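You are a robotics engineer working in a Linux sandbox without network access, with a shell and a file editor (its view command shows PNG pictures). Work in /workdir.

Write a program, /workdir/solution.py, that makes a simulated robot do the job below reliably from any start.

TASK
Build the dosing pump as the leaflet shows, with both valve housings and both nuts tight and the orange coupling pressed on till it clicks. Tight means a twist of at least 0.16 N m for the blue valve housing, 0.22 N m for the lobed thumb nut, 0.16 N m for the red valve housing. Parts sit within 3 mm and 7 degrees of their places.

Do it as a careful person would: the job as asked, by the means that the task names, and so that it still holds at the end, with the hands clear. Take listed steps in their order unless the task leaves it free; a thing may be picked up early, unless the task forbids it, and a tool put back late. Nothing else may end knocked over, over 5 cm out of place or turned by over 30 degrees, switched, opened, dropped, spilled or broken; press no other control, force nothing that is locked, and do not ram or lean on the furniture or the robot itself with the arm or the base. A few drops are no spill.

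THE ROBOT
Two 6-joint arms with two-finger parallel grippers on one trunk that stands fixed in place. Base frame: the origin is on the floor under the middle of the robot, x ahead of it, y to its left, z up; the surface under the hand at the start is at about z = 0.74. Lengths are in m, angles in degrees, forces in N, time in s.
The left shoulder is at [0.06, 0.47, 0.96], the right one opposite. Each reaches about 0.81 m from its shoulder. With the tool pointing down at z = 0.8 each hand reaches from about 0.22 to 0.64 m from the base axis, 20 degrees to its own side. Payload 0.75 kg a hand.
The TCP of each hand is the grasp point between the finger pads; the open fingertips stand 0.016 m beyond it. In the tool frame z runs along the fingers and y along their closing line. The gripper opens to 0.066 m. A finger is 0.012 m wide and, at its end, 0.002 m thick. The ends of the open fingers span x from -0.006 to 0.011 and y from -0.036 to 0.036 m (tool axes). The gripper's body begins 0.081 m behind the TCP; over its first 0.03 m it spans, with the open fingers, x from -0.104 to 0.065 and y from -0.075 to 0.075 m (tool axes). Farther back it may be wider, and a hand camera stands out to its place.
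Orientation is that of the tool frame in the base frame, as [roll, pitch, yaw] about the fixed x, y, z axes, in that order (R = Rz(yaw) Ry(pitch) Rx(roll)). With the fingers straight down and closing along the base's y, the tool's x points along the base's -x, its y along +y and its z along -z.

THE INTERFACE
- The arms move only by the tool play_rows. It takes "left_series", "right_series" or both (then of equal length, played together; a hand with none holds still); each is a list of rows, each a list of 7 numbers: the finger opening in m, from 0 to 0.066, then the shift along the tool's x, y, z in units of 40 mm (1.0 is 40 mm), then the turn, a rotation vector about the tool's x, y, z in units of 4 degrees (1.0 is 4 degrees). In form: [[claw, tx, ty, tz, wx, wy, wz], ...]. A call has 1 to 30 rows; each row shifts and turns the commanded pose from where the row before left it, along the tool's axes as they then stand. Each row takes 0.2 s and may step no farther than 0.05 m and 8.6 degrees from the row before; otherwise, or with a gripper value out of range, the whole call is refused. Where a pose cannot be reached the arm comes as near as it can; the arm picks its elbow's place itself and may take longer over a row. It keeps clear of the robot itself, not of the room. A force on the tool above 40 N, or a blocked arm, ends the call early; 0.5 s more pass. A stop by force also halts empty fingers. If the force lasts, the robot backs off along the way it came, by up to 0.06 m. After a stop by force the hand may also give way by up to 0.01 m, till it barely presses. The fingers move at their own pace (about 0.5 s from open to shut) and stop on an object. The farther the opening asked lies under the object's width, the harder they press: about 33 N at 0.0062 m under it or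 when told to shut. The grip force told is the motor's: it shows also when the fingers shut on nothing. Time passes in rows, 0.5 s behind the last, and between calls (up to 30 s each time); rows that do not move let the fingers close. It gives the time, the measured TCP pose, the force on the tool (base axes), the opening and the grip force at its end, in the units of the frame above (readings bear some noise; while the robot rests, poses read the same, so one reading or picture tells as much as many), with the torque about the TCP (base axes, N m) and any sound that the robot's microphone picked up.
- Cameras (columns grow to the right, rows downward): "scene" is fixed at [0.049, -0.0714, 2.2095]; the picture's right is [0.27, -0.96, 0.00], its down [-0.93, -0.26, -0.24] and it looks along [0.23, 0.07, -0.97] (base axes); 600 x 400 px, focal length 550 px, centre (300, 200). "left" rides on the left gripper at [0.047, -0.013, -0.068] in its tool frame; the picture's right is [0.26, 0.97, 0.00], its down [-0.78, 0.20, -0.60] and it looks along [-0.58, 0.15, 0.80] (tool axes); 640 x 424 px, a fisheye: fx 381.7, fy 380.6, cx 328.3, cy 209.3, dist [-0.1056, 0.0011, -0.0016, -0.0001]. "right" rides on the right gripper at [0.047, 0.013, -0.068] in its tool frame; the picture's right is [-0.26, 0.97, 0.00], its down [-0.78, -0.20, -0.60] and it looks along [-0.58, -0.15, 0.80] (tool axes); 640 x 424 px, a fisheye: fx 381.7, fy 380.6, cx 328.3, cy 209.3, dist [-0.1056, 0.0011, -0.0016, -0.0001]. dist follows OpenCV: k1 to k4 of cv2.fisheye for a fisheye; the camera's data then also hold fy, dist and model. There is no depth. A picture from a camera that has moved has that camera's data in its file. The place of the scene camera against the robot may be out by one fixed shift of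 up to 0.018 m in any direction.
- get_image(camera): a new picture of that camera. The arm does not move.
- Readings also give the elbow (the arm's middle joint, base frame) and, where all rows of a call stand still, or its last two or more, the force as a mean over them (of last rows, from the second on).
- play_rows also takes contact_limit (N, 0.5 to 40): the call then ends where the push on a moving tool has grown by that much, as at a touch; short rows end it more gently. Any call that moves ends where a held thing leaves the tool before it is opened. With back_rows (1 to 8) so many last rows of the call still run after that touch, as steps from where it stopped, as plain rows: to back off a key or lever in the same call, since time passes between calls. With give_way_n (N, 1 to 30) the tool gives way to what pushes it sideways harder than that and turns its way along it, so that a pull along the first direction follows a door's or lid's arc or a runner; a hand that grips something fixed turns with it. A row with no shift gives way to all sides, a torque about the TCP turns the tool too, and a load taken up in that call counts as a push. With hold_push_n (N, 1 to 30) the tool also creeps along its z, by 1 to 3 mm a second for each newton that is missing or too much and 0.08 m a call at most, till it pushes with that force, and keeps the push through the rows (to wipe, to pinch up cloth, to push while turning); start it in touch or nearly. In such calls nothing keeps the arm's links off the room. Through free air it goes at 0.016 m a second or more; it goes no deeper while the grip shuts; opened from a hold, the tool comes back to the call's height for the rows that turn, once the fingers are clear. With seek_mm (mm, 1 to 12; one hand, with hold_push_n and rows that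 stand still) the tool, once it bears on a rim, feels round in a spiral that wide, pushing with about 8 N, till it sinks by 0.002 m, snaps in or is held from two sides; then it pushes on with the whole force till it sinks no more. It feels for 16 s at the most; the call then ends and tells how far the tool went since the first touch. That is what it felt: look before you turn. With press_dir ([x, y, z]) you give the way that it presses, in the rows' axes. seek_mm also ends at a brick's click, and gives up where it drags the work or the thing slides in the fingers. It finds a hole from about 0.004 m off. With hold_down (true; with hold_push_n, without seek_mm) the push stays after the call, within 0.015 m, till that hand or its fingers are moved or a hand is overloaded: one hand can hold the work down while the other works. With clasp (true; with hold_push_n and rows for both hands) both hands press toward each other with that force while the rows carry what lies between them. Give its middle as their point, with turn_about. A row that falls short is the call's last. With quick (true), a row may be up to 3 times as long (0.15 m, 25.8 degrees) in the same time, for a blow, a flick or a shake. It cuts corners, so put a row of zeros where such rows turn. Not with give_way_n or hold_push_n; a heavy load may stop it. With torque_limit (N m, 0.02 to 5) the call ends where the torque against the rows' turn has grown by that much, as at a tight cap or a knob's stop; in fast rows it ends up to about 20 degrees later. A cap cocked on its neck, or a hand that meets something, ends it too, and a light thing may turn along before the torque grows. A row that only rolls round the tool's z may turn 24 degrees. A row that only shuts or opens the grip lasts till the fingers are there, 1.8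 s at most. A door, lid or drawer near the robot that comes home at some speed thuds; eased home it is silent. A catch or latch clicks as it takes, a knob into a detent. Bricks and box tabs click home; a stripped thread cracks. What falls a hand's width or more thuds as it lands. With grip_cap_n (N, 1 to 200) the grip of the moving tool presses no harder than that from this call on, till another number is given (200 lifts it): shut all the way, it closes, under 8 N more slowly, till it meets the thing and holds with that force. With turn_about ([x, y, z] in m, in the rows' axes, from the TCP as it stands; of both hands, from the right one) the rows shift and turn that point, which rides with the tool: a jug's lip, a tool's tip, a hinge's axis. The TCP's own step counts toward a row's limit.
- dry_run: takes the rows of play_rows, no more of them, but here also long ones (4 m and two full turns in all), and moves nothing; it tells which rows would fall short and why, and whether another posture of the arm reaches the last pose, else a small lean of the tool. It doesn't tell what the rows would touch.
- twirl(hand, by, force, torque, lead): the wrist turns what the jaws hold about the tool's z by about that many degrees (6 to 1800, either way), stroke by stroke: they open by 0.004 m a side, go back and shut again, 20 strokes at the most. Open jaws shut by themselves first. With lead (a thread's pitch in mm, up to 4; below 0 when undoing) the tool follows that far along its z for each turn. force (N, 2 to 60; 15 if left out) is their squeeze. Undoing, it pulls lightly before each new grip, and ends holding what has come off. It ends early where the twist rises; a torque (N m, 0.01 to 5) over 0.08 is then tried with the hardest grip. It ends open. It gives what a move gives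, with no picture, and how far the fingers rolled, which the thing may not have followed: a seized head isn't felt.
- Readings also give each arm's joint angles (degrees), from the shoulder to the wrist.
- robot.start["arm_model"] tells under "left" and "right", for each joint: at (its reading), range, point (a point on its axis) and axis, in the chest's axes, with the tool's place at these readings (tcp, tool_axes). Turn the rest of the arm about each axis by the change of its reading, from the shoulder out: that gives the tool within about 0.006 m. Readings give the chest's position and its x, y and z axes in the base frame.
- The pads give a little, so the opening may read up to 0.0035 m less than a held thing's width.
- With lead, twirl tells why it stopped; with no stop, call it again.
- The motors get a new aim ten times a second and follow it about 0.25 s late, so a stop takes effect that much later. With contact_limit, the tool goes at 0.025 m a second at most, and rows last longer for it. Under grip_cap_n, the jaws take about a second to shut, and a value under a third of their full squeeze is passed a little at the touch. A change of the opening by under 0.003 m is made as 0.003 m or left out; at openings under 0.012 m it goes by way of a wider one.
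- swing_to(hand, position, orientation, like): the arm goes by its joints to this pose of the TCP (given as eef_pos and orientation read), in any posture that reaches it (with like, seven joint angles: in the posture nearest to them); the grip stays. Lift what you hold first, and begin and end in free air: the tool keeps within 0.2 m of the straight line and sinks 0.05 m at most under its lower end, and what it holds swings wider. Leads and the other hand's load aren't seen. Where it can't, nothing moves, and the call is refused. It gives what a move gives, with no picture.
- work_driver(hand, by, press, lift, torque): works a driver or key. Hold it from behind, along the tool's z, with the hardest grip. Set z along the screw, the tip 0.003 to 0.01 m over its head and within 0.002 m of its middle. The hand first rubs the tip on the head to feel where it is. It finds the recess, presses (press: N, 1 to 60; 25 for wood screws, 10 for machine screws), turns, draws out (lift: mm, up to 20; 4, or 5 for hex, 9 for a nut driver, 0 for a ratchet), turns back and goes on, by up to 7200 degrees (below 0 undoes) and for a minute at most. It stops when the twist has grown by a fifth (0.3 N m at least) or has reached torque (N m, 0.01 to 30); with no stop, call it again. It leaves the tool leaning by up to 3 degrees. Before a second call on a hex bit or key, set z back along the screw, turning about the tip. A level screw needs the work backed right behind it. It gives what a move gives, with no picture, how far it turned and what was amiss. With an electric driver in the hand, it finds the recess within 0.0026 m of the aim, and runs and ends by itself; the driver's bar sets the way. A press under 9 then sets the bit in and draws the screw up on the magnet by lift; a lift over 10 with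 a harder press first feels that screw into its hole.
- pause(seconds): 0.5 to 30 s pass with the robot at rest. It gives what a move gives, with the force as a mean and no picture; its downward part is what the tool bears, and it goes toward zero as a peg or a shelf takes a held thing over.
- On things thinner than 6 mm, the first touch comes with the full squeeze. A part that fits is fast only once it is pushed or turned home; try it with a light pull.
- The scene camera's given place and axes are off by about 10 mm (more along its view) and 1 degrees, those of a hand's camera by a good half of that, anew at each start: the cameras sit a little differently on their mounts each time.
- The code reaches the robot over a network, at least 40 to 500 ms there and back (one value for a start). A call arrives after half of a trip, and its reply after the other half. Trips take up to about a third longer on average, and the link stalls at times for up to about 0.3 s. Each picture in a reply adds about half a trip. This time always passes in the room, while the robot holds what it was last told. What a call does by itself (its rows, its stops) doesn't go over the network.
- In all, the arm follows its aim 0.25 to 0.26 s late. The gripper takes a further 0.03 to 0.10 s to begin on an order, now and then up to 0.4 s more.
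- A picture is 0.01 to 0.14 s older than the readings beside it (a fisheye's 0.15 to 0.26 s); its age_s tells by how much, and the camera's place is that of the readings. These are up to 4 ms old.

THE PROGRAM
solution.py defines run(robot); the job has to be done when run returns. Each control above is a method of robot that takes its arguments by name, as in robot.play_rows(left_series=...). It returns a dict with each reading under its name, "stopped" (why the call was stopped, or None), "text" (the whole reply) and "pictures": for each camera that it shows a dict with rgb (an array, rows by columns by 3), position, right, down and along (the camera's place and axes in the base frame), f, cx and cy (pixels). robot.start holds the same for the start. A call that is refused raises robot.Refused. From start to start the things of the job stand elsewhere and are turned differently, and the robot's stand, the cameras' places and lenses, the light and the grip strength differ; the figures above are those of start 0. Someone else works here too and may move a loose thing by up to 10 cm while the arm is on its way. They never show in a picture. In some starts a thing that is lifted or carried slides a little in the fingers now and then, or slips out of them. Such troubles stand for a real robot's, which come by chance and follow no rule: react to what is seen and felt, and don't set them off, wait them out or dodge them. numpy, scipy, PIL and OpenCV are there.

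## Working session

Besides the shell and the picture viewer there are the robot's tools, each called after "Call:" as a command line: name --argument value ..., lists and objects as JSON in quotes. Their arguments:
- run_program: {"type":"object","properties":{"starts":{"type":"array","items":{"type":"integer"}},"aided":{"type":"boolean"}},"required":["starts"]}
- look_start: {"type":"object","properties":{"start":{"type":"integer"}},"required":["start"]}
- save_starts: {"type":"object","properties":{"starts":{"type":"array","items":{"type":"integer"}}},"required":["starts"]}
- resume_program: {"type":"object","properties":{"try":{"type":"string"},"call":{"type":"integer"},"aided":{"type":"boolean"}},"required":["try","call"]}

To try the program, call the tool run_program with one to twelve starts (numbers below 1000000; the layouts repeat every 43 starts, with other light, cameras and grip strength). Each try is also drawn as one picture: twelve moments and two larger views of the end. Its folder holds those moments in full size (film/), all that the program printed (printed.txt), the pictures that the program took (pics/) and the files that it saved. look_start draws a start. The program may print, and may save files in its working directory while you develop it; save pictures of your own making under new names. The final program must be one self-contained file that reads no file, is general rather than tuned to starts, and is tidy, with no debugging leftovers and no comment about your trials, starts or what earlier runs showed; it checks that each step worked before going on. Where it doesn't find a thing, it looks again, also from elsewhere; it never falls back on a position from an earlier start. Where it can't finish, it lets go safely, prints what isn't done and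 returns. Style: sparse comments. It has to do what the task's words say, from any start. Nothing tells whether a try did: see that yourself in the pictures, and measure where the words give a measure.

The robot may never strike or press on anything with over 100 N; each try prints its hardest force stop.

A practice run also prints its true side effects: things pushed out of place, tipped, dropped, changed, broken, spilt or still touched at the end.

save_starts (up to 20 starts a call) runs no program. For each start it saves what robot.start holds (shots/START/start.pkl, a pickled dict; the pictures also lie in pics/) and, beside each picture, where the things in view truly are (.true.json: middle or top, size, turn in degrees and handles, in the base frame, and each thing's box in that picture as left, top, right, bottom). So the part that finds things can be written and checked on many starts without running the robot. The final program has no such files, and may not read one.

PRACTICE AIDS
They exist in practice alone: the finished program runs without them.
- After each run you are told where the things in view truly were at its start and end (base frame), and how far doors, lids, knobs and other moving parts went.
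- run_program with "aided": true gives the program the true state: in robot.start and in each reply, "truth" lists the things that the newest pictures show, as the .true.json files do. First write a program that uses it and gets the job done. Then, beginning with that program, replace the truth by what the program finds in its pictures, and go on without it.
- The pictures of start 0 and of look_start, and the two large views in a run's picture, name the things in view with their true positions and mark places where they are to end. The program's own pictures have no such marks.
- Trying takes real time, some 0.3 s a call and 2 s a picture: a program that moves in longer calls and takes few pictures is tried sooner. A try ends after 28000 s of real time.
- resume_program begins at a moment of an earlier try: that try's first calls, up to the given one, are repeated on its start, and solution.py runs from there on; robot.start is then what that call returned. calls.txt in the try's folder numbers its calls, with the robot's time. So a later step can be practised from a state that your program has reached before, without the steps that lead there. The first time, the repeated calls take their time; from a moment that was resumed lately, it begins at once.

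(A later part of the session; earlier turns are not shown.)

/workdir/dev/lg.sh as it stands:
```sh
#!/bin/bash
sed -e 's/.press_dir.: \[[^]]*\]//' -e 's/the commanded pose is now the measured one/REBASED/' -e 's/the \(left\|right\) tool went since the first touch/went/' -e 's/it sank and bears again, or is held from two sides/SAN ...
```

Call:
run_program --starts '[66,74,70,20,64,67,68,71,72,73,109,117]' --aided true

```text
start 66: the program ran to its end; ended at 1968 s after 1251 calls; force stops 0; side effects: none; picture: runs/055_start66/film.png
truly, at the start (base frame, m): valve seat middle [0.433, 0.303, 0.75], turned -89.0 degrees; valve ball middle [0.413, 0.2, 0.748], turned -173.0 degrees; ball cage middle [0.284, 0.006, 0.751], turned 129.0 degrees; brass spacer middle [0.225, -0.183, 0.745], turned -66.0 degrees; valve seat middle [0.286, -0.049, 0.75], turned 149.0 degrees; valve ball middle [0.448, 0.019, 0.748], turned -6.0 degrees; ball cage middle [0.25, 0.234, 0.751], turned 134.0 degrees; brass spacer middle [0.423, -0.25, 0.745], turned -118.0 degrees; barrel seal middle [0.274, 0.09, 0.744], turned -174.0 degrees; pump barrel middle [0.552, 0.429, 0.777], turned 22.0 degrees; pump piston middle [0.337, -0.373, 0.805], turned -114.0 degrees; rod gland middle [0.413, -0.328, 0.757], turned 90.0 degrees; pump yoke middle [0.239, -0.331, 0.745], turned -85.0 degrees; stroke sleeve middle [0.387, -0.169, 0.751], turned -165.0 degrees; blue valve housing middle [0.353, 0.459, 0.765], turned -46.0 degrees; lobed thumb nut middle [0.521, -0.321, 0.752], turned 106.0 degrees
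truly, at the end (base frame, m): brass spacer middle [0.381, 0.048, 0.873], turned 143.0 degrees; brass spacer middle [0.379, -0.048, 0.874], turned -72.0 degrees; barrel seal middle [0.38, 0.0, 0.772], turned 96.0 degrees; pump barrel middle [0.38, 0.0, 0.813], turned -49.0 degrees; pump piston middle [0.38, 0.0, 0.847], turned -73.0 degrees; rod gland middle [0.38, 0.0, 0.859], turned 128.0 degrees; pump yoke middle [0.38, -0.001, 0.863], turned 89.0 degrees; stroke sleeve middle [0.38, 0.0, 0.887], turned -169.0 degrees; blue valve housing middle [0.381, 0.102, 0.794], turned -94.0 degrees; lobed thumb nut middle [0.38, -0.048, 0.891], turned -38.0 degrees; red valve housing middle [0.38, -0.102, 0.803], turned 24.0 degrees; lobed thumb nut middle [0.38, 0.048, 0.89], turned -42.0 degrees; rod coupling middle [0.38, 0.0, 0.915], turned 16.0 degrees; ball rest middle [0.345, 0.225, 0.744], turned -90.0 degrees
The pump is built.

start 74: the program ran to its end; ended at 163 s after 71 calls; force stops 0; side effects: none; picture: runs/055_start74/film.png
truly, at the start (base frame, m): valve seat middle [0.638, -0.109, 0.75], turned -97.0 degrees; valve ball middle [0.3, -0.365, 0.748], turned 179.0 degrees; ball cage middle [0.594, -0.002, 0.751], turned 9.0 degrees; brass spacer middle [0.498, -0.405, 0.745], turned -57.0 degrees; valve seat middle [0.206, -0.041, 0.75], turned -105.0 degrees; valve ball middle [0.34, 0.089, 0.748], turned -164.0 degrees; ball cage middle [0.309, 0.024, 0.751], turned 168.0 degrees; brass spacer middle [0.49, -0.488, 0.745], turned 155.0 degrees; barrel seal middle [0.397, 0.131, 0.744], turned -52.0 degrees; pump barrel middle [0.242, -0.165, 0.777], turned -68.0 degrees; pump piston middle [0.335, -0.698, 0.805],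 turned -135.0 degrees; rod gland middle [0.457, -0.657, 0.757], turned -3.0 degrees; pump yoke middle [0.236, -0.331, 0.745], turned -93.0 degrees; stroke sleeve middle [0.27, -0.435, 0.751], turned 22.0 degrees; blue valve housing middle [0.254, 0.137, 0.765], turned 135.0 degrees; lobed thumb nut middle [0.343, -0.52, 0.752], turned 156.0 degrees
truly, at the end (base frame, m): valve seat middle [0.638, -0.109, 0.75], turned -97.0 degrees; valve ball middle [0.535, -0.345, 0.748], turned 167.0 degrees; ball cage middle [0.594, -0.002, 0.751], turned 9.0 degrees; brass spacer middle [0.498, -0.405, 0.745], turned -57.0 degrees; valve seat middle [0.206, -0.041, 0.75], turned -105.0 degrees; valve ball middle [0.34, 0.089, 0.748], turned -164.0 degrees; ball cage middle [0.309, 0.024, 0.751], turned 168.0 degrees; brass spacer middle [0.49, -0.488, 0.745], turned 155.0 degrees; barrel seal middle [0.397, 0.131, 0.744], turned -52.0 degrees; pump barrel middle [0.242, -0.165, 0.777], turned -68.0 degrees; pump piston middle [0.335, -0.698, 0.805], turned -135.0 degrees; rod gland middle [0.457, -0.657, 0.757], turned -3.0 degrees; pump yoke middle [0.236, -0.331, 0.745], turned -93.0 degrees; stroke sleeve middle [0.27, -0.435, 0.751], turned 22.0 degrees; blue valve housing middle [0.254, 0.137, 0.765], turned 135.0 degrees; lobed thumb nut middle [0.343, -0.52, 0.752], turned 156.0 degrees
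Stopped: no grip to drag with. Not done: seat, ball, cage, blue housing, red housing, seal, barrel, piston, gland, yoke, spacer, nut, sleeve, coupling

start 70: the program ran to its end; ended at 2476 s after 1810 calls; force stops 0; side effects: none; picture: runs/055_start70/film.png
truly, at the start (base frame, m): valve seat middle [0.292, -0.026, 0.75], turned 29.0 degrees; valve ball middle [0.537, -0.185, 0.748], turned -179.0 degrees; ball cage middle [0.495, -0.074, 0.751], turned 93.0 degrees; brass spacer middle [0.545, -0.623, 0.745], turned 65.0 degrees; valve seat middle [0.363, 0.107, 0.75], turned -59.0 degrees; valve ball middle [0.509, 0.014, 0.748], turned 150.0 degrees; ball cage middle [0.447, 0.061, 0.751], turned -66.0 degrees; brass spacer middle [0.265, -0.246, 0.745], turned 101.0 degrees; barrel seal middle [0.529, -0.19, 0.744], turned 104.0 degrees; pump barrel middle [0.294, 0.156, 0.777], turned 175.0 degrees; pump piston middle [0.326, -0.222, 0.805], turned -46.0 degrees; rod gland middle [0.545, -0.528, 0.757], turned -26.0 degrees; pump yoke middle [0.314, -0.348, 0.745], turned 70.0 degrees; stroke sleeve middle [0.444, -0.572, 0.751], turned 92.0 degrees; blue valve housing middle [0.623, 0.014, 0.765], turned 71.0 degrees; lobed thumb nut middle [0.501, -0.45, 0.752], turned -147.0 degrees
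truly, at the end (base frame, m): valve seat middle [0.43, -0.148, 0.783], turned -46.0 degrees; valve ball middle [0.537, -0.185, 0.748], turned -179.0 degrees; ball cage middle [0.523, -0.344, 0.751], turned -177.0 degrees; brass spacer middle [0.545, -0.623, 0.745], turned 65.0 degrees; valve seat middle [0.43, -0.352, 0.783], turned -26.0 degrees; valve ball middle [0.43, -0.352, 0.796], turned 140.0 degrees; ball cage middle [0.447, 0.061, 0.751], turned -66.0 degrees; brass spacer middle [0.265, -0.246, 0.745], turned 101.0 degrees; barrel seal middle [0.529, -0.19, 0.744], turned 104.0 degrees; pump barrel middle [0.294, 0.156, 0.777], turned 175.0 degrees; pump piston middle [0.266, -0.049, 0.805], turned -30.0 degrees; rod gland middle [0.545, -0.528, 0.757], turned -26.0 degrees; pump yoke middle [0.314, -0.348, 0.745], turned 70.0 degrees; stroke sleeve middle [0.444, -0.572, 0.751], turned 92.0 degrees; blue valve housing middle [0.333, 0.003, 0.765], turned -48.0 degrees; lobed thumb nut middle [0.501, -0.45, 0.752], turned -147.0 degrees
Stopped: no way to bring the ball to its place. Not done: ball, cage, blue housing, red housing, seal, barrel, piston, gland, yoke, spacer, nut, sleeve, coupling

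start 20: the program ran to its end; ended at 2591 s after 1880 calls; force stops 1, the hardest at 40 N; side effects: none; picture: runs/055_start20/film.png
truly, at the start (base frame, m): valve seat middle [0.361, -0.087, 0.75], turned -84.0 degrees; valve ball middle [0.419, -0.191, 0.748], turned 22.0 degrees; ball cage middle [0.5, 0.003, 0.751], turned 64.0 degrees; brass spacer middle [0.403, -0.401, 0.745], turned -105.0 degrees; valve seat middle [0.317, 0.162, 0.75], turned 41.0 degrees; valve ball middle [0.571, 0.003, 0.748], turned 157.0 degrees; ball cage middle [0.562, -0.2, 0.751], turned -138.0 degrees; brass spacer middle [0.354, -0.419, 0.745], turned -156.0 degrees; barrel seal middle [0.486, 0.191, 0.744], turned 96.0 degrees; pump barrel middle [0.691, 0.153, 0.777], turned -165.0 degrees; pump piston middle [0.609, -0.258, 0.805], turned -10.0 degrees; rod gland middle [0.616, -0.433, 0.757], turned -137.0 degrees; pump yoke middle [0.331, -0.218, 0.745], turned -82.0 degrees; stroke sleeve middle [0.472, -0.402, 0.751], turned -68.0 degrees; blue valve housing middle [0.565, 0.286, 0.765], turned -101.0 degrees; lobed thumb nut middle [0.569, -0.51, 0.752], turned 2.0 degrees
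truly, at the end (base frame, m): brass spacer middle [0.47, -0.249, 0.874], turned 41.0 degrees; barrel seal middle [0.469, -0.202, 0.772], turned 101.0 degrees; pump barrel middle [0.469, -0.202, 0.813], turned -146.0 degrees; pump piston middle [0.468, -0.202, 0.847], turned -14.0 degrees; rod gland middle [0.469, -0.202, 0.859], turned -61.0 degrees; pump yoke middle [0.469, -0.202, 0.863], turned -89.0 degrees; stroke sleeve middle [0.469, -0.202, 0.887], turned 2.0 degrees; blue valve housing middle [0.467, -0.1, 0.794], turned 165.0 degrees; lobed thumb nut middle [0.47, -0.25, 0.892], turned -93.0 degrees; red valve housing middle [0.471, -0.304, 0.803], turned -27.0 degrees; lobed thumb nut middle [0.468, -0.154, 0.89], turned -169.0 degrees; rod coupling middle [0.468, -0.202, 0.914], turned -143.0 degrees
The pump is built.

start 64: the program ran to its end; ended at 2040 s after 1341 calls; force stops 0; side effects: none; picture: runs/055_start64/film.png
truly, at the start (base frame, m): valve seat middle [0.377, 0.368, 0.75], turned -128.0 degrees; valve ball middle [0.45, -0.007, 0.748], turned -179.0 degrees; ball cage middle [0.341, 0.446, 0.751], turned -77.0 degrees; brass spacer middle [0.223, -0.29, 0.745], turned 78.0 degrees; valve seat middle [0.449, 0.31, 0.75], turned -25.0 degrees; valve ball middle [0.315, 0.057, 0.748], turned -43.0 degrees; ball cage middle [0.272, 0.346, 0.751], turned 130.0 degrees; brass spacer middle [0.453, 0.027, 0.745], turned -2.0 degrees; barrel seal middle [0.243, 0.137, 0.744], turned -16.0 degrees; pump barrel middle [0.419, 0.234, 0.777], turned -3.0 degrees; pump piston middle [0.234, 0.049, 0.805], turned 82.0 degrees; rod gland middle [0.357, -0.386, 0.757], turned -156.0 degrees; pump yoke middle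 [0.42, -0.27, 0.745], turned -18.0 degrees; stroke sleeve middle [0.52, 0.006, 0.751], turned 50.0 degrees; blue valve housing middle [0.266, 0.423, 0.765], turned 43.0 degrees; lobed thumb nut middle [0.302, -0.282, 0.752], turned -113.0 degrees
truly, at the end (base frame, m): brass spacer middle [0.379, 0.002, 0.873], turned -55.0 degrees; barrel seal middle [0.38, 0.05, 0.772], turned 120.0 degrees; pump barrel middle [0.38, 0.05, 0.813], turned -49.0 degrees; rod gland middle [0.38, 0.051, 0.859], turned -1.0 degrees; pump yoke middle [0.38, 0.051, 0.863], turned 89.0 degrees; stroke sleeve middle [0.38, 0.051, 0.887], turned 35.0 degrees; blue valve housing middle [0.381, 0.152, 0.794], turned 118.0 degrees; lobed thumb nut middle [0.379, 0.002, 0.89], turned 157.0 degrees; red valve housing middle [0.378, -0.052, 0.803], turned -158.0 degrees; lobed thumb nut middle [0.38, 0.098, 0.892], turned -69.0 degrees; rod coupling middle [0.38, 0.051, 0.914], turned -165.0 degrees; ball rest middle [0.345, 0.275, 0.744], turned -90.0 degrees
The pump is built.

start 67: the program ran to its end; ended at 2173 s after 1547 calls; force stops 0; side effects: none; picture: runs/055_start67/film.png
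truly, at the start (base frame, m): valve seat middle [0.54, 0.403, 0.75], turned -62.0 degrees; valve ball middle [0.29, 0.14, 0.748], turned 116.0 degrees; ball cage middle [0.458, -0.268, 0.751], turned -124.0 degrees; brass spacer middle [0.288, -0.098, 0.745], turned -22.0 degrees; valve seat middle [0.353, 0.289, 0.75], turned 174.0 degrees; valve ball middle [0.352, 0.123, 0.748], turned 38.0 degrees; ball cage middle [0.494, 0.432, 0.751], turned 97.0 degrees; brass spacer middle [0.313, 0.03, 0.745], turned -134.0 degrees; barrel seal middle [0.66, 0.262, 0.744], turned -91.0 degrees; pump barrel middle [0.584, 0.328, 0.777], turned 141.0 degrees; pump piston middle [0.48, -0.333, 0.805], turned 84.0 degrees; rod gland middle [0.588, -0.056, 0.757], turned -144.0 degrees; pump yoke middle [0.374, -0.347, 0.745], turned -82.0 degrees; stroke sleeve middle [0.54, 0.005, 0.751], turned -52.0 degrees; blue valve housing middle [0.596, 0.13, 0.765], turned -26.0 degrees; lobed thumb nut middle [0.463, -0.494, 0.752], turned 59.0 degrees
truly, at the end (base frame, m): brass spacer middle [0.449, -0.106, 0.874], turned -62.0 degrees; barrel seal middle [0.449, -0.058, 0.772], turned -144.0 degrees; pump barrel middle [0.449, -0.058, 0.813], turned 94.0 degrees; pump piston middle [0.449, -0.058, 0.847], turned 113.0 degrees; rod gland middle [0.449, -0.058, 0.859], turned -159.0 degrees; pump yoke middle [0.449, -0.058, 0.863], turned -90.0 degrees; stroke sleeve middle [0.449, -0.058, 0.887], turned -44.0 degrees; blue valve housing middle [0.449, 0.043, 0.794], turned -14.0 degrees; lobed thumb nut middle [0.449, -0.107, 0.892], turned -15.0 degrees; red valve housing middle [0.449, -0.161, 0.803], turned 158.0 degrees; lobed thumb nut middle [0.449, -0.01, 0.89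], turned -44.0 degrees; rod coupling middle [0.449, -0.059, 0.916], turned -61.0 degrees
The pump is built.

start 68: the program ran to its end; ended at 966 s after 623 calls; force stops 0; side effects: none; picture: runs/055_start68/film.png
truly, at the start (base frame, m): valve seat middle [0.505, 0.051, 0.75], turned -43.0 degrees; valve ball middle [0.608, 0.117, 0.748], turned 152.0 degrees; ball cage middle [0.388, 0.366, 0.751], turned 157.0 degrees; brass spacer middle [0.406, -0.458, 0.745], turned -116.0 degrees; valve seat middle [0.602, 0.354, 0.75], turned -99.0 degrees; valve ball middle [0.355, 0.009, 0.748], turned -61.0 degrees; ball cage middle [0.236, -0.059, 0.751], turned 41.0 degrees; brass spacer middle [0.34, -0.408, 0.745], turned -47.0 degrees; barrel seal middle [0.535, 0.337, 0.744], turned 179.0 degrees; pump barrel middle [0.515, 0.264, 0.777], turned 82.0 degrees; pump piston middle [0.343, -0.051, 0.805], turned 141.0 degrees; rod gland middle [0.323, -0.327, 0.757], turned 94.0 degrees; pump yoke middle [0.508, -0.472, 0.745], turned -133.0 degrees; stroke sleeve middle [0.539, -0.1, 0.751], turned -77.0 degrees; blue valve housing middle [0.274, 0.01, 0.765], turned 42.0 degrees; lobed thumb nut middle [0.473, -0.247, 0.752], turned -100.0 degrees
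truly, at the end (base frame, m): valve seat middle [0.43, -0.152, 0.783], turned -132.0 degrees; brass spacer middle [0.406, -0.458, 0.745], turned -116.0 degrees; valve ball middle [0.43, -0.152, 0.796], turned 75.0 degrees; ball cage middle [0.43, -0.152, 0.801], turned -69.0 degrees; brass spacer middle [0.34, -0.408, 0.745], turned -47.0 degrees; barrel seal middle [0.535, 0.337, 0.744], turned 179.0 degrees; pump barrel middle [0.515, 0.264, 0.777], turned 82.0 degrees; pump piston middle [0.343, -0.051, 0.805], turned 141.0 degrees; rod gland middle [0.323, -0.327, 0.757], turned 94.0 degrees; pump yoke middle [0.508, -0.472, 0.745], turned -133.0 degrees; stroke sleeve middle [0.539, -0.1, 0.751], turned -77.0 degrees; blue valve housing middle [0.43, 0.052, 0.794], turned 114.0 degrees; lobed thumb nut middle [0.473, -0.247, 0.752], turned -100.0 degrees; red valve housing middle [0.43, -0.152, 0.803], turned 111.0 degrees; lobed thumb nut middle [0.284, -0.119, 0.752], turned 136.0 degrees; rod coupling middle [0.602, -0.071, 0.752], turned 108.0 degrees
Stopped: no way to bring the seal to its place. Not done: seal, barrel, piston, gland, yoke, spacer, nut, sleeve, coupling

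start 71: the program ran to its end; ended at 2322 s after 1525 calls; force stops 2, the hardest at 40 N; side effects: none; picture: runs/055_start71/film.png
truly, at the start (base frame, m): valve seat middle [0.523, 0.199, 0.75], turned -43.0 degrees; valve ball middle [0.339, 0.308, 0.748], turned 61.0 degrees; ball cage middle [0.567, 0.108, 0.751], turned 167.0 degrees; brass spacer middle [0.505, 0.079, 0.745], turned 61.0 degrees; valve seat middle [0.263, -0.004, 0.75], turned 131.0 degrees; valve ball middle [0.487, 0.022, 0.748], turned 3.0 degrees; ball cage middle [0.351, 0.123, 0.751], turned 106.0 degrees; brass spacer middle [0.311, 0.049, 0.745], turned -83.0 degrees; barrel seal middle [0.352, 0.184, 0.744], turned -3.0 degrees; pump barrel middle [0.494, 0.263, 0.777], turned -97.0 degrees; pump piston middle [0.359, -0.437, 0.805], turned 137.0 degrees; rod gland middle [0.494, -0.179, 0.757], turned 46.0 degrees; pump yoke middle [0.321, -0.285, 0.745], turned 109.0 degrees; stroke sleeve middle [0.334, -0.063, 0.751], turned 178.0 degrees; blue valve housing middle [0.487, 0.369, 0.765], turned -72.0 degrees; lobed thumb nut middle [0.546, 0.001, 0.752], turned -87.0 degrees
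truly, at the end (base frame, m): valve ball middle [0.513, -0.116, 0.748], turned -41.0 degrees; ball cage middle [0.609, 0.097, 0.752], turned 14.0 degrees; valve seat middle [0.503, -0.034, 0.75], turned 67.0 degrees; brass spacer middle [0.411, 0.02, 0.874], turned -88.0 degrees; barrel seal middle [0.416, 0.067, 0.772], turned -46.0 degrees; pump barrel middle [0.415, 0.068, 0.813], turned -160.0 degrees; rod gland middle [0.415, 0.068, 0.859], turned -161.0 degrees; pump yoke middle [0.415, 0.068, 0.863], turned -95.0 degrees; stroke sleeve middle [0.415, 0.069, 0.887], turned -96.0 degrees; blue valve housing middle [0.423, 0.169, 0.794], turned -96.0 degrees; lobed thumb nut middle [0.419, 0.116, 0.89], turned 122.0 degrees; red valve housing middle [0.408, -0.034, 0.803], turned -145.0 degrees; lobed thumb nut middle [0.412, 0.02, 0.891], turned -160.0 degrees; rod coupling middle [0.415, 0.068, 0.914], turned 87.0 degrees; ball rest middle [0.395, 0.275, 0.744], turned -90.0 degrees
The pump is built.

start 72: the program ran to its end; ended at 2930 s after 1788 calls; force stops 4, the hardest at 44 N; side effects: none; picture: runs/055_start72/film.png
truly, at the start (base frame, m): valve seat middle [0.495, 0.235, 0.75], turned 102.0 degrees; valve ball middle [0.323, 0.015, 0.748], turned 169.0 degrees; ball cage middle [0.503, 0.033, 0.751], turned 156.0 degrees; brass spacer middle [0.437, -0.649, 0.745], turned -36.0 degrees; valve seat middle [0.526, -0.074, 0.75], turned 12.0 degrees; valve ball middle [0.245, -0.099, 0.748], turned -112.0 degrees; ball cage middle [0.245, 0.066, 0.751], turned 28.0 degrees; brass spacer middle [0.528, -0.53, 0.745], turned -136.0 degrees; barrel seal middle [0.295, -0.08, 0.744], turned 92.0 degrees; pump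 barrel middle [0.321, 0.103, 0.777], turned -95.0 degrees; pump piston middle [0.553, -0.243, 0.805], turned -6.0 degrees; rod gland middle [0.469, -0.388, 0.757], turned -3.0 degrees; pump yoke middle [0.302, -0.287, 0.745], turned -168.0 degrees; stroke sleeve middle [0.363, -0.543, 0.751], turned -20.0 degrees; blue valve housing middle [0.389, 0.319, 0.765], turned -172.0 degrees; lobed thumb nut middle [0.418, -0.456, 0.752], turned -75.0 degrees
truly, at the end (base frame, m): valve ball middle [0.412, -0.286, 0.796], turned 160.0 degrees; valve seat middle [0.412, -0.286, 0.783], turned 6.0 degrees; ball cage middle [0.412, -0.286, 0.801], turned 21.0 degrees; brass spacer middle [0.41, -0.232, 0.874], turned -142.0 degrees; barrel seal middle [0.409, -0.185, 0.772], turned -26.0 degrees; pump barrel middle [0.409, -0.184, 0.813], turned -88.0 degrees; pump piston middle [0.409, -0.185, 0.847], turned -37.0 degrees; rod gland middle [0.409, -0.185, 0.859], turned 58.0 degrees; pump yoke middle [0.409, -0.185, 0.863], turned -89.0 degrees; stroke sleeve middle [0.409, -0.185, 0.887], turned 60.0 degrees; blue valve housing middle [0.407, -0.082, 0.794], turned -74.0 degrees; lobed thumb nut middle [0.408, -0.136, 0.89], turned 177.0 degrees; red valve housing middle [0.412, -0.286, 0.803], turned -93.0 degrees; lobed thumb nut middle [0.411, -0.232, 0.892], turned 10.0 degrees; rod coupling middle [0.409, -0.184, 0.914], turned -153.0 degrees
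The pump is built.

start 73: the program ran to its end; ended at 2486 s after 1569 calls; force stops 1, the hardest at 44 N; side effects: none; picture: runs/055_start73/film.png
truly, at the start (base frame, m): valve seat middle [0.594, 0.114, 0.75], turned -21.0 degrees; valve ball middle [0.585, 0.263, 0.748], turned 169.0 degrees; ball cage middle [0.353, 0.032, 0.751], turned -3.0 degrees; brass spacer middle [0.453, -0.229, 0.745], turned -162.0 degrees; valve seat middle [0.354, 0.263, 0.75], turned -164.0 degrees; valve ball middle [0.391, -0.122, 0.748], turned -143.0 degrees; ball cage middle [0.375, 0.479, 0.751], turned 102.0 degrees; brass spacer middle [0.503, -0.25, 0.745], turned 46.0 degrees; barrel seal middle [0.533, 0.3, 0.744], turned -9.0 degrees; pump barrel middle [0.303, 0.368, 0.777], turned -119.0 degrees; pump piston middle [0.551, -0.163, 0.805], turned 37.0 degrees; rod gland middle [0.613, -0.012, 0.757], turned -137.0 degrees; pump yoke middle [0.612, -0.273, 0.745], turned 21.0 degrees; stroke sleeve middle [0.376, -0.013, 0.751], turned 112.0 degrees; blue valve housing middle [0.33, 0.189, 0.765], turned -8.0 degrees; lobed thumb nut middle [0.398, -0.185, 0.752], turned 21.0 degrees
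truly, at the end (base frame, m): brass spacer middle [0.474, -0.05, 0.874], turned -130.0 degrees; brass spacer middle [0.477, 0.046, 0.873], turned -84.0 degrees; barrel seal middle [0.476, -0.003, 0.772], turned -81.0 degrees; pump barrel middle [0.476, -0.002, 0.813], turned -73.0 degrees; pump piston middle [0.476, -0.002, 0.847], turned 50.0 degrees; rod gland middle [0.476, -0.002, 0.859], turned -171.0 degrees; pump yoke middle [0.475, -0.002, 0.863], turned 88.0 degrees; stroke sleeve middle [0.476, -0.002, 0.887], turned 140.0 degrees; blue valve housing middle [0.479, 0.099, 0.794], turned -68.0 degrees; lobed thumb nut middle [0.475, -0.051, 0.891], turned -121.0 degrees; red valve housing middle [0.473, -0.105, 0.803], turned 142.0 degrees; lobed thumb nut middle [0.477, 0.045, 0.89], turned -39.0 degrees; rod coupling middle [0.476, -0.002, 0.915], turned 177.0 degrees
The pump is built.

start 109: the program ran to its end; ended at 2385 s after 1298 calls; force stops 2, the hardest at 42 N; side effects: none; picture: runs/055_start109/film.png
truly, at the start (base frame, m): valve seat middle [0.433, 0.303, 0.75], turned -89.0 degrees; valve ball middle [0.413, 0.2, 0.748], turned -173.0 degrees; ball cage middle [0.284, 0.006, 0.751], turned 129.0 degrees; brass spacer middle [0.225, -0.183, 0.745], turned -66.0 degrees; valve seat middle [0.287, -0.049, 0.75], turned 149.0 degrees; valve ball middle [0.448, 0.019, 0.748], turned -6.0 degrees; ball cage middle [0.25, 0.234, 0.751], turned 134.0 degrees; brass spacer middle [0.423, -0.25, 0.745], turned -118.0 degrees; barrel seal middle [0.274, 0.09, 0.744], turned -174.0 degrees; pump barrel middle [0.552, 0.429, 0.777], turned 22.0 degrees; pump piston middle [0.337, -0.373, 0.805], turned -114.0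 degrees; rod gland middle [0.413, -0.328, 0.757], turned 90.0 degrees; pump yoke middle [0.239, -0.331, 0.745], turned -85.0 degrees; stroke sleeve middle [0.387, -0.169, 0.751], turned -165.0 degrees; blue valve housing middle [0.353, 0.46, 0.765], turned -46.0 degrees; lobed thumb nut middle [0.521, -0.321, 0.752], turned 106.0 degrees
truly, at the end (base frame, m): brass spacer middle [0.378, -0.048, 0.874], turned -90.0 degrees; barrel seal middle [0.379, -0.001, 0.772], turned 104.0 degrees; pump barrel middle [0.379, -0.001, 0.813], turned -51.0 degrees; rod gland middle [0.379, 0.0, 0.859], turned 138.0 degrees; pump yoke middle [0.379, 0.0, 0.863], turned 89.0 degrees; stroke sleeve middle [0.378, 0.0, 0.887], turned -152.0 degrees; blue valve housing middle [0.38, 0.101, 0.794], turned -31.0 degrees; lobed thumb nut middle [0.378, -0.049, 0.892], turned -40.0 degrees; red valve housing middle [0.378, -0.103, 0.803], turned 17.0 degrees; lobed thumb nut middle [0.379, 0.047, 0.89], turned -83.0 degrees; rod coupling middle [0.378, 0.0, 0.915], turned 25.0 degrees; ball rest middle [0.345, 0.225, 0.744], turned -90.0 degrees
The pump is built.

start 117: the program ran to its end; ended at 441 s after 166 calls; force stops 0; side effects: none; picture: runs/055_start117/film.png
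truly, at the start (base frame, m): valve seat middle [0.638, -0.109, 0.75], turned -97.0 degrees; valve ball middle [0.3, -0.365, 0.748], turned 179.0 degrees; ball cage middle [0.594, -0.002, 0.751], turned 9.0 degrees; brass spacer middle [0.498, -0.405, 0.745], turned -57.0 degrees; valve seat middle [0.206, -0.041, 0.75], turned -105.0 degrees; valve ball middle [0.34, 0.089, 0.748], turned -164.0 degrees; ball cage middle [0.309, 0.024, 0.751], turned 168.0 degrees; brass spacer middle [0.49, -0.488, 0.745], turned 155.0 degrees; barrel seal middle [0.397, 0.131, 0.744], turned -52.0 degrees; pump barrel middle [0.242, -0.165, 0.777], turned -68.0 degrees; pump piston middle [0.335, -0.698, 0.805], turned -135.0 degrees; rod gland middle [0.457, -0.657, 0.757], turned -3.0 degrees; pump yoke middle [0.236, -0.331, 0.745], turned -93.0 degrees; stroke sleeve middle [0.27, -0.435, 0.751], turned 22.0 degrees; blue valve housing middle [0.254, 0.137, 0.765], turned 135.0 degrees; lobed thumb nut middle [0.343, -0.52, 0.752], turned 156.0 degrees
truly, at the end (base frame, m): valve seat middle [0.638, -0.109, 0.75], turned -97.0 degrees; valve ball middle [0.534, -0.346, 0.748], turned -97.0 degrees; ball cage middle [0.594, -0.002, 0.751], turned 9.0 degrees; brass spacer middle [0.498, -0.405, 0.745], turned -57.0 degrees; valve seat middle [0.206, -0.041, 0.75], turned -105.0 degrees; valve ball middle [0.34, 0.089, 0.748], turned -164.0 degrees; ball cage middle [0.309, 0.024, 0.751], turned 168.0 degrees; brass spacer middle [0.49, -0.488, 0.745], turned 155.0 degrees; barrel seal middle [0.397, 0.131, 0.744], turned -52.0 degrees; pump barrel middle [0.242, -0.165, 0.777], turned -68.0 degrees; pump piston middle [0.335, -0.698, 0.805], turned -135.0 degrees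; rod gland middle [0.457, -0.657, 0.757], turned -3.0 degrees; pump yoke middle [0.236, -0.331, 0.745], turned -93.0 degrees; stroke sleeve middle [0.27, -0.435, 0.751], turned 22.0 degrees; blue valve housing middle [0.254, 0.137, 0.765], turned 135.0 degrees; lobed thumb nut middle [0.343, -0.52, 0.752], turned 156.0 degrees
Stopped: no grip to drag with. Not done: seat, ball, cage, blue housing, red housing, seal, barrel, piston, gland, yoke, spacer, nut, sleeve, coupling
```

```bash
cd /workdir; dev/lg.sh 055_start71 190 | grep -n -E "TROUBLE|RELAY|DRAG|CHECKPOINT|MOVE|STRAY|TRUTH|FELL|heard|found" | head -50 | cut -c1-230
```

```text
3:  44   TRUTH
4:  44 CHECKPOINT survey t 78.0 clock 23:00:36 cpu 16
7:  68 DRAG boss [-14.  14.   0.] right 32.9 [-0.9  4.9 -0.9] [ 3.3  4.  -2.6]
11:  95 DRAG boss [-14.  14.   0.] right 32.9 [-1.3  5.6 -0.1] [-0.9 -3.3  0.3]
15: 125 DRAG boss [-14.  14.   0.] right 32.9 [-2.1  5.2 -0.2] [-2.7 -3.1 -0.1]
17: 130 RELAY ball left cost 13.3 at [487.  19. 748.] to [550. 420. 740.] lean 0
25: 161 MOVE seat right cost 4.7 at [262.  -6. 750.] to [426. -39. 775.]
38: 190 MOVE seat left cost 4.8 at [525. 197. 750.] to [425. 166. 774.]
51: 219   TRUTH seat [ -1. 106.] z33 t0; seat [ -0. -98.] z33 t0;
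52: 219 CHECKPOINT seat t 322.0 clock 23:05:14 cpu 51
53: 219 MOVE ball left cost 3.8 at [550. 420. 748.] to [425. 164. 791.]
65: 246 MOVE ball left cost 10.5 at [339. 305. 748.] to [425. -39. 791.]
77: 273   TRUTH seat [ -0. 103.] z33 t0; ball [   1. -102.] z46 t15; seat [   1. -102.] z33 t0; ball [ -0. 103.] z48 t4;
78: 273 CHECKPOINT ball t 387.2 clock 23:06:10 cpu 59
79: 273 MOVE cage left cost 6.1 at [351. 122. 752.] to [424. 168. 789.]
93: 304 MOVE cage left cost 7.4 at [568. 106. 752.] to [424. -39. 789.]
108: 332 TROUBLE the cage has slid in the fingers
112: 346 MOVE cage right cost 8.3 at [279. 123. 752.] to [425. -37. 790.]
160: 457   TRUTH seat [ -2. 105.] z33 t0; cage [  -1. -100.] z50 t0; seat [ -1. -99.] z33 t0; ball [ -2. 105.] z48 t3; cage [ -3. 105.] z50 t0;
161: 457 CHECKPOINT cage t 678.5 clock 23:12:52 cpu 74
162: 457 MOVE blue left cost 6.5 at [489. 368. 765.] to [426. 166. 776.]
199: 549     >> {'torque_limit': 0.25} heard: thud
216: 578   TRUTH seat [ -1. 105.] z33 t0; ball [ -1. 105.] z48 t3; cage [ -1. 105.] z50 t0; blue [ -1. 105.] z29 t0;
217: 578 CHECKPOINT blue t 859.2 clock 23:16:21 cpu 86
218: 578 RELAY red left cost 24.1 at [279. 390. 761.] to [262. -93. 761.] lean 90
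226: 602 RELAY red right cost 16.8 at [262. -59. 761.] to [ 422. -260.  740.] lean 0
235: 634 MOVE red right cost 7.1 at [ 422. -260.  774.] to [425. -39. 775.]
289: 756   TRUTH seat [ -0. 104.] z33 t0; ball [ -0. 104.] z48 t3; cage [ -0. 104.] z50 t0; blue [ -0. 104.] z29 t0;
290: 756 CHECKPOINT red t 1140.3 clock 23:21:17 cpu 114
291: 756 MOVE seal right cost 10.0 at [353. 182. 744.] to [424.  63. 782.]
303: 782   TRUTH seat [ -1. 104.] z33 t0; ball [ -1. 104.] z48 t3; cage [ -1. 104.] z50 t0; seal [-1.  2.] z28 t0; blue [ -1. 104.] z29 t0;
304: 782 CHECKPOINT seal t 1174.4 clock 23:21:53 cpu 120
305: 782 MOVE barrel left cost 3.3 at [496. 262. 777.] to [425.  63. 777.]
318: 810   TRUTH seat [ -0. 103.] z33 t0; ball [ -0. 103.] z48 t3; cage [ -0. 103.] z50 t0; seal [-0.  1.] z28 t0; barrel [-0.  1.] z36 t0; blue [ -0. 103.] z29 t0;
319: 810 CHECKPOINT barrel t 1214.5 clock 23:22:30 cpu 125
320: 810 MOVE piston right cost 5.3 at [ 357. -439.  805.] to [424.  64. 782.]
334: 840   TRUTH seat [ -1. 103.] z33 t0; ball [ -1. 103.] z48 t3; cage [ -1. 103.] z50 t0; seal [-1.  1.] z28 t0; barrel [-1.  1.] z36 t0; piston [-1.  2.] z42 t0; blue [ -1. 103.] z29 t0;
335: 840 CHECKPOINT piston t 1259.7 clock 23:23:17 cpu 130
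336: 840 MOVE gland right cost 7.7 at [ 493. -181.  757.] to [425.  65. 843.]
350: 867   TRUTH seat [ -0. 104.] z33 t0; ball [ -0. 104.] z48 t3; cage [ -0. 104.] z50 t0; seal [-0.  2.] z28 t0; barrel [-0.  2.] z36 t0; piston [-0.  3.] z42 t0; gland [-0.  3.] z102 t0; blue
351: 867 CHECKPOINT gland t 1299.5 clock 23:24:07 cpu 135
352: 867 MOVE yoke right cost 9.4 at [ 319. -287.  745.] to [424.  63. 859.]
371: 907   TRUTH seat [ -1. 104.] z33 t0; ball [ -1. 104.] z48 t3; cage [ -1. 104.] z50 t0; seal [-1.  2.] z28 t0; barrel [-1.  2.] z36 t0; piston [-1.  3.] z42 t0; gland [-1.  2.] z102 t0; yoke
372: 907 CHECKPOINT yoke t 1354.9 clock 23:25:25 cpu 141
373: 907 MOVE spacer right cost 5.8 at [312.  48. 746.] to [424.  15. 869.]
386: 935 MOVE spacer left cost 13.3 at [505.  77. 746.] to [425. 111. 868.]
389: 945 TROUBLE the fingers did not get round the spacer
390: 945 MOVE spacer left cost 16.3 at [505.  77. 746.] to [425. 111. 868.]
393: 954 TROUBLE the fingers did not get round the spacer
394: 954 RELAY spacer left cost 16.7 at [504.  77. 746.] to [270. 148. 740.] lean 0
```

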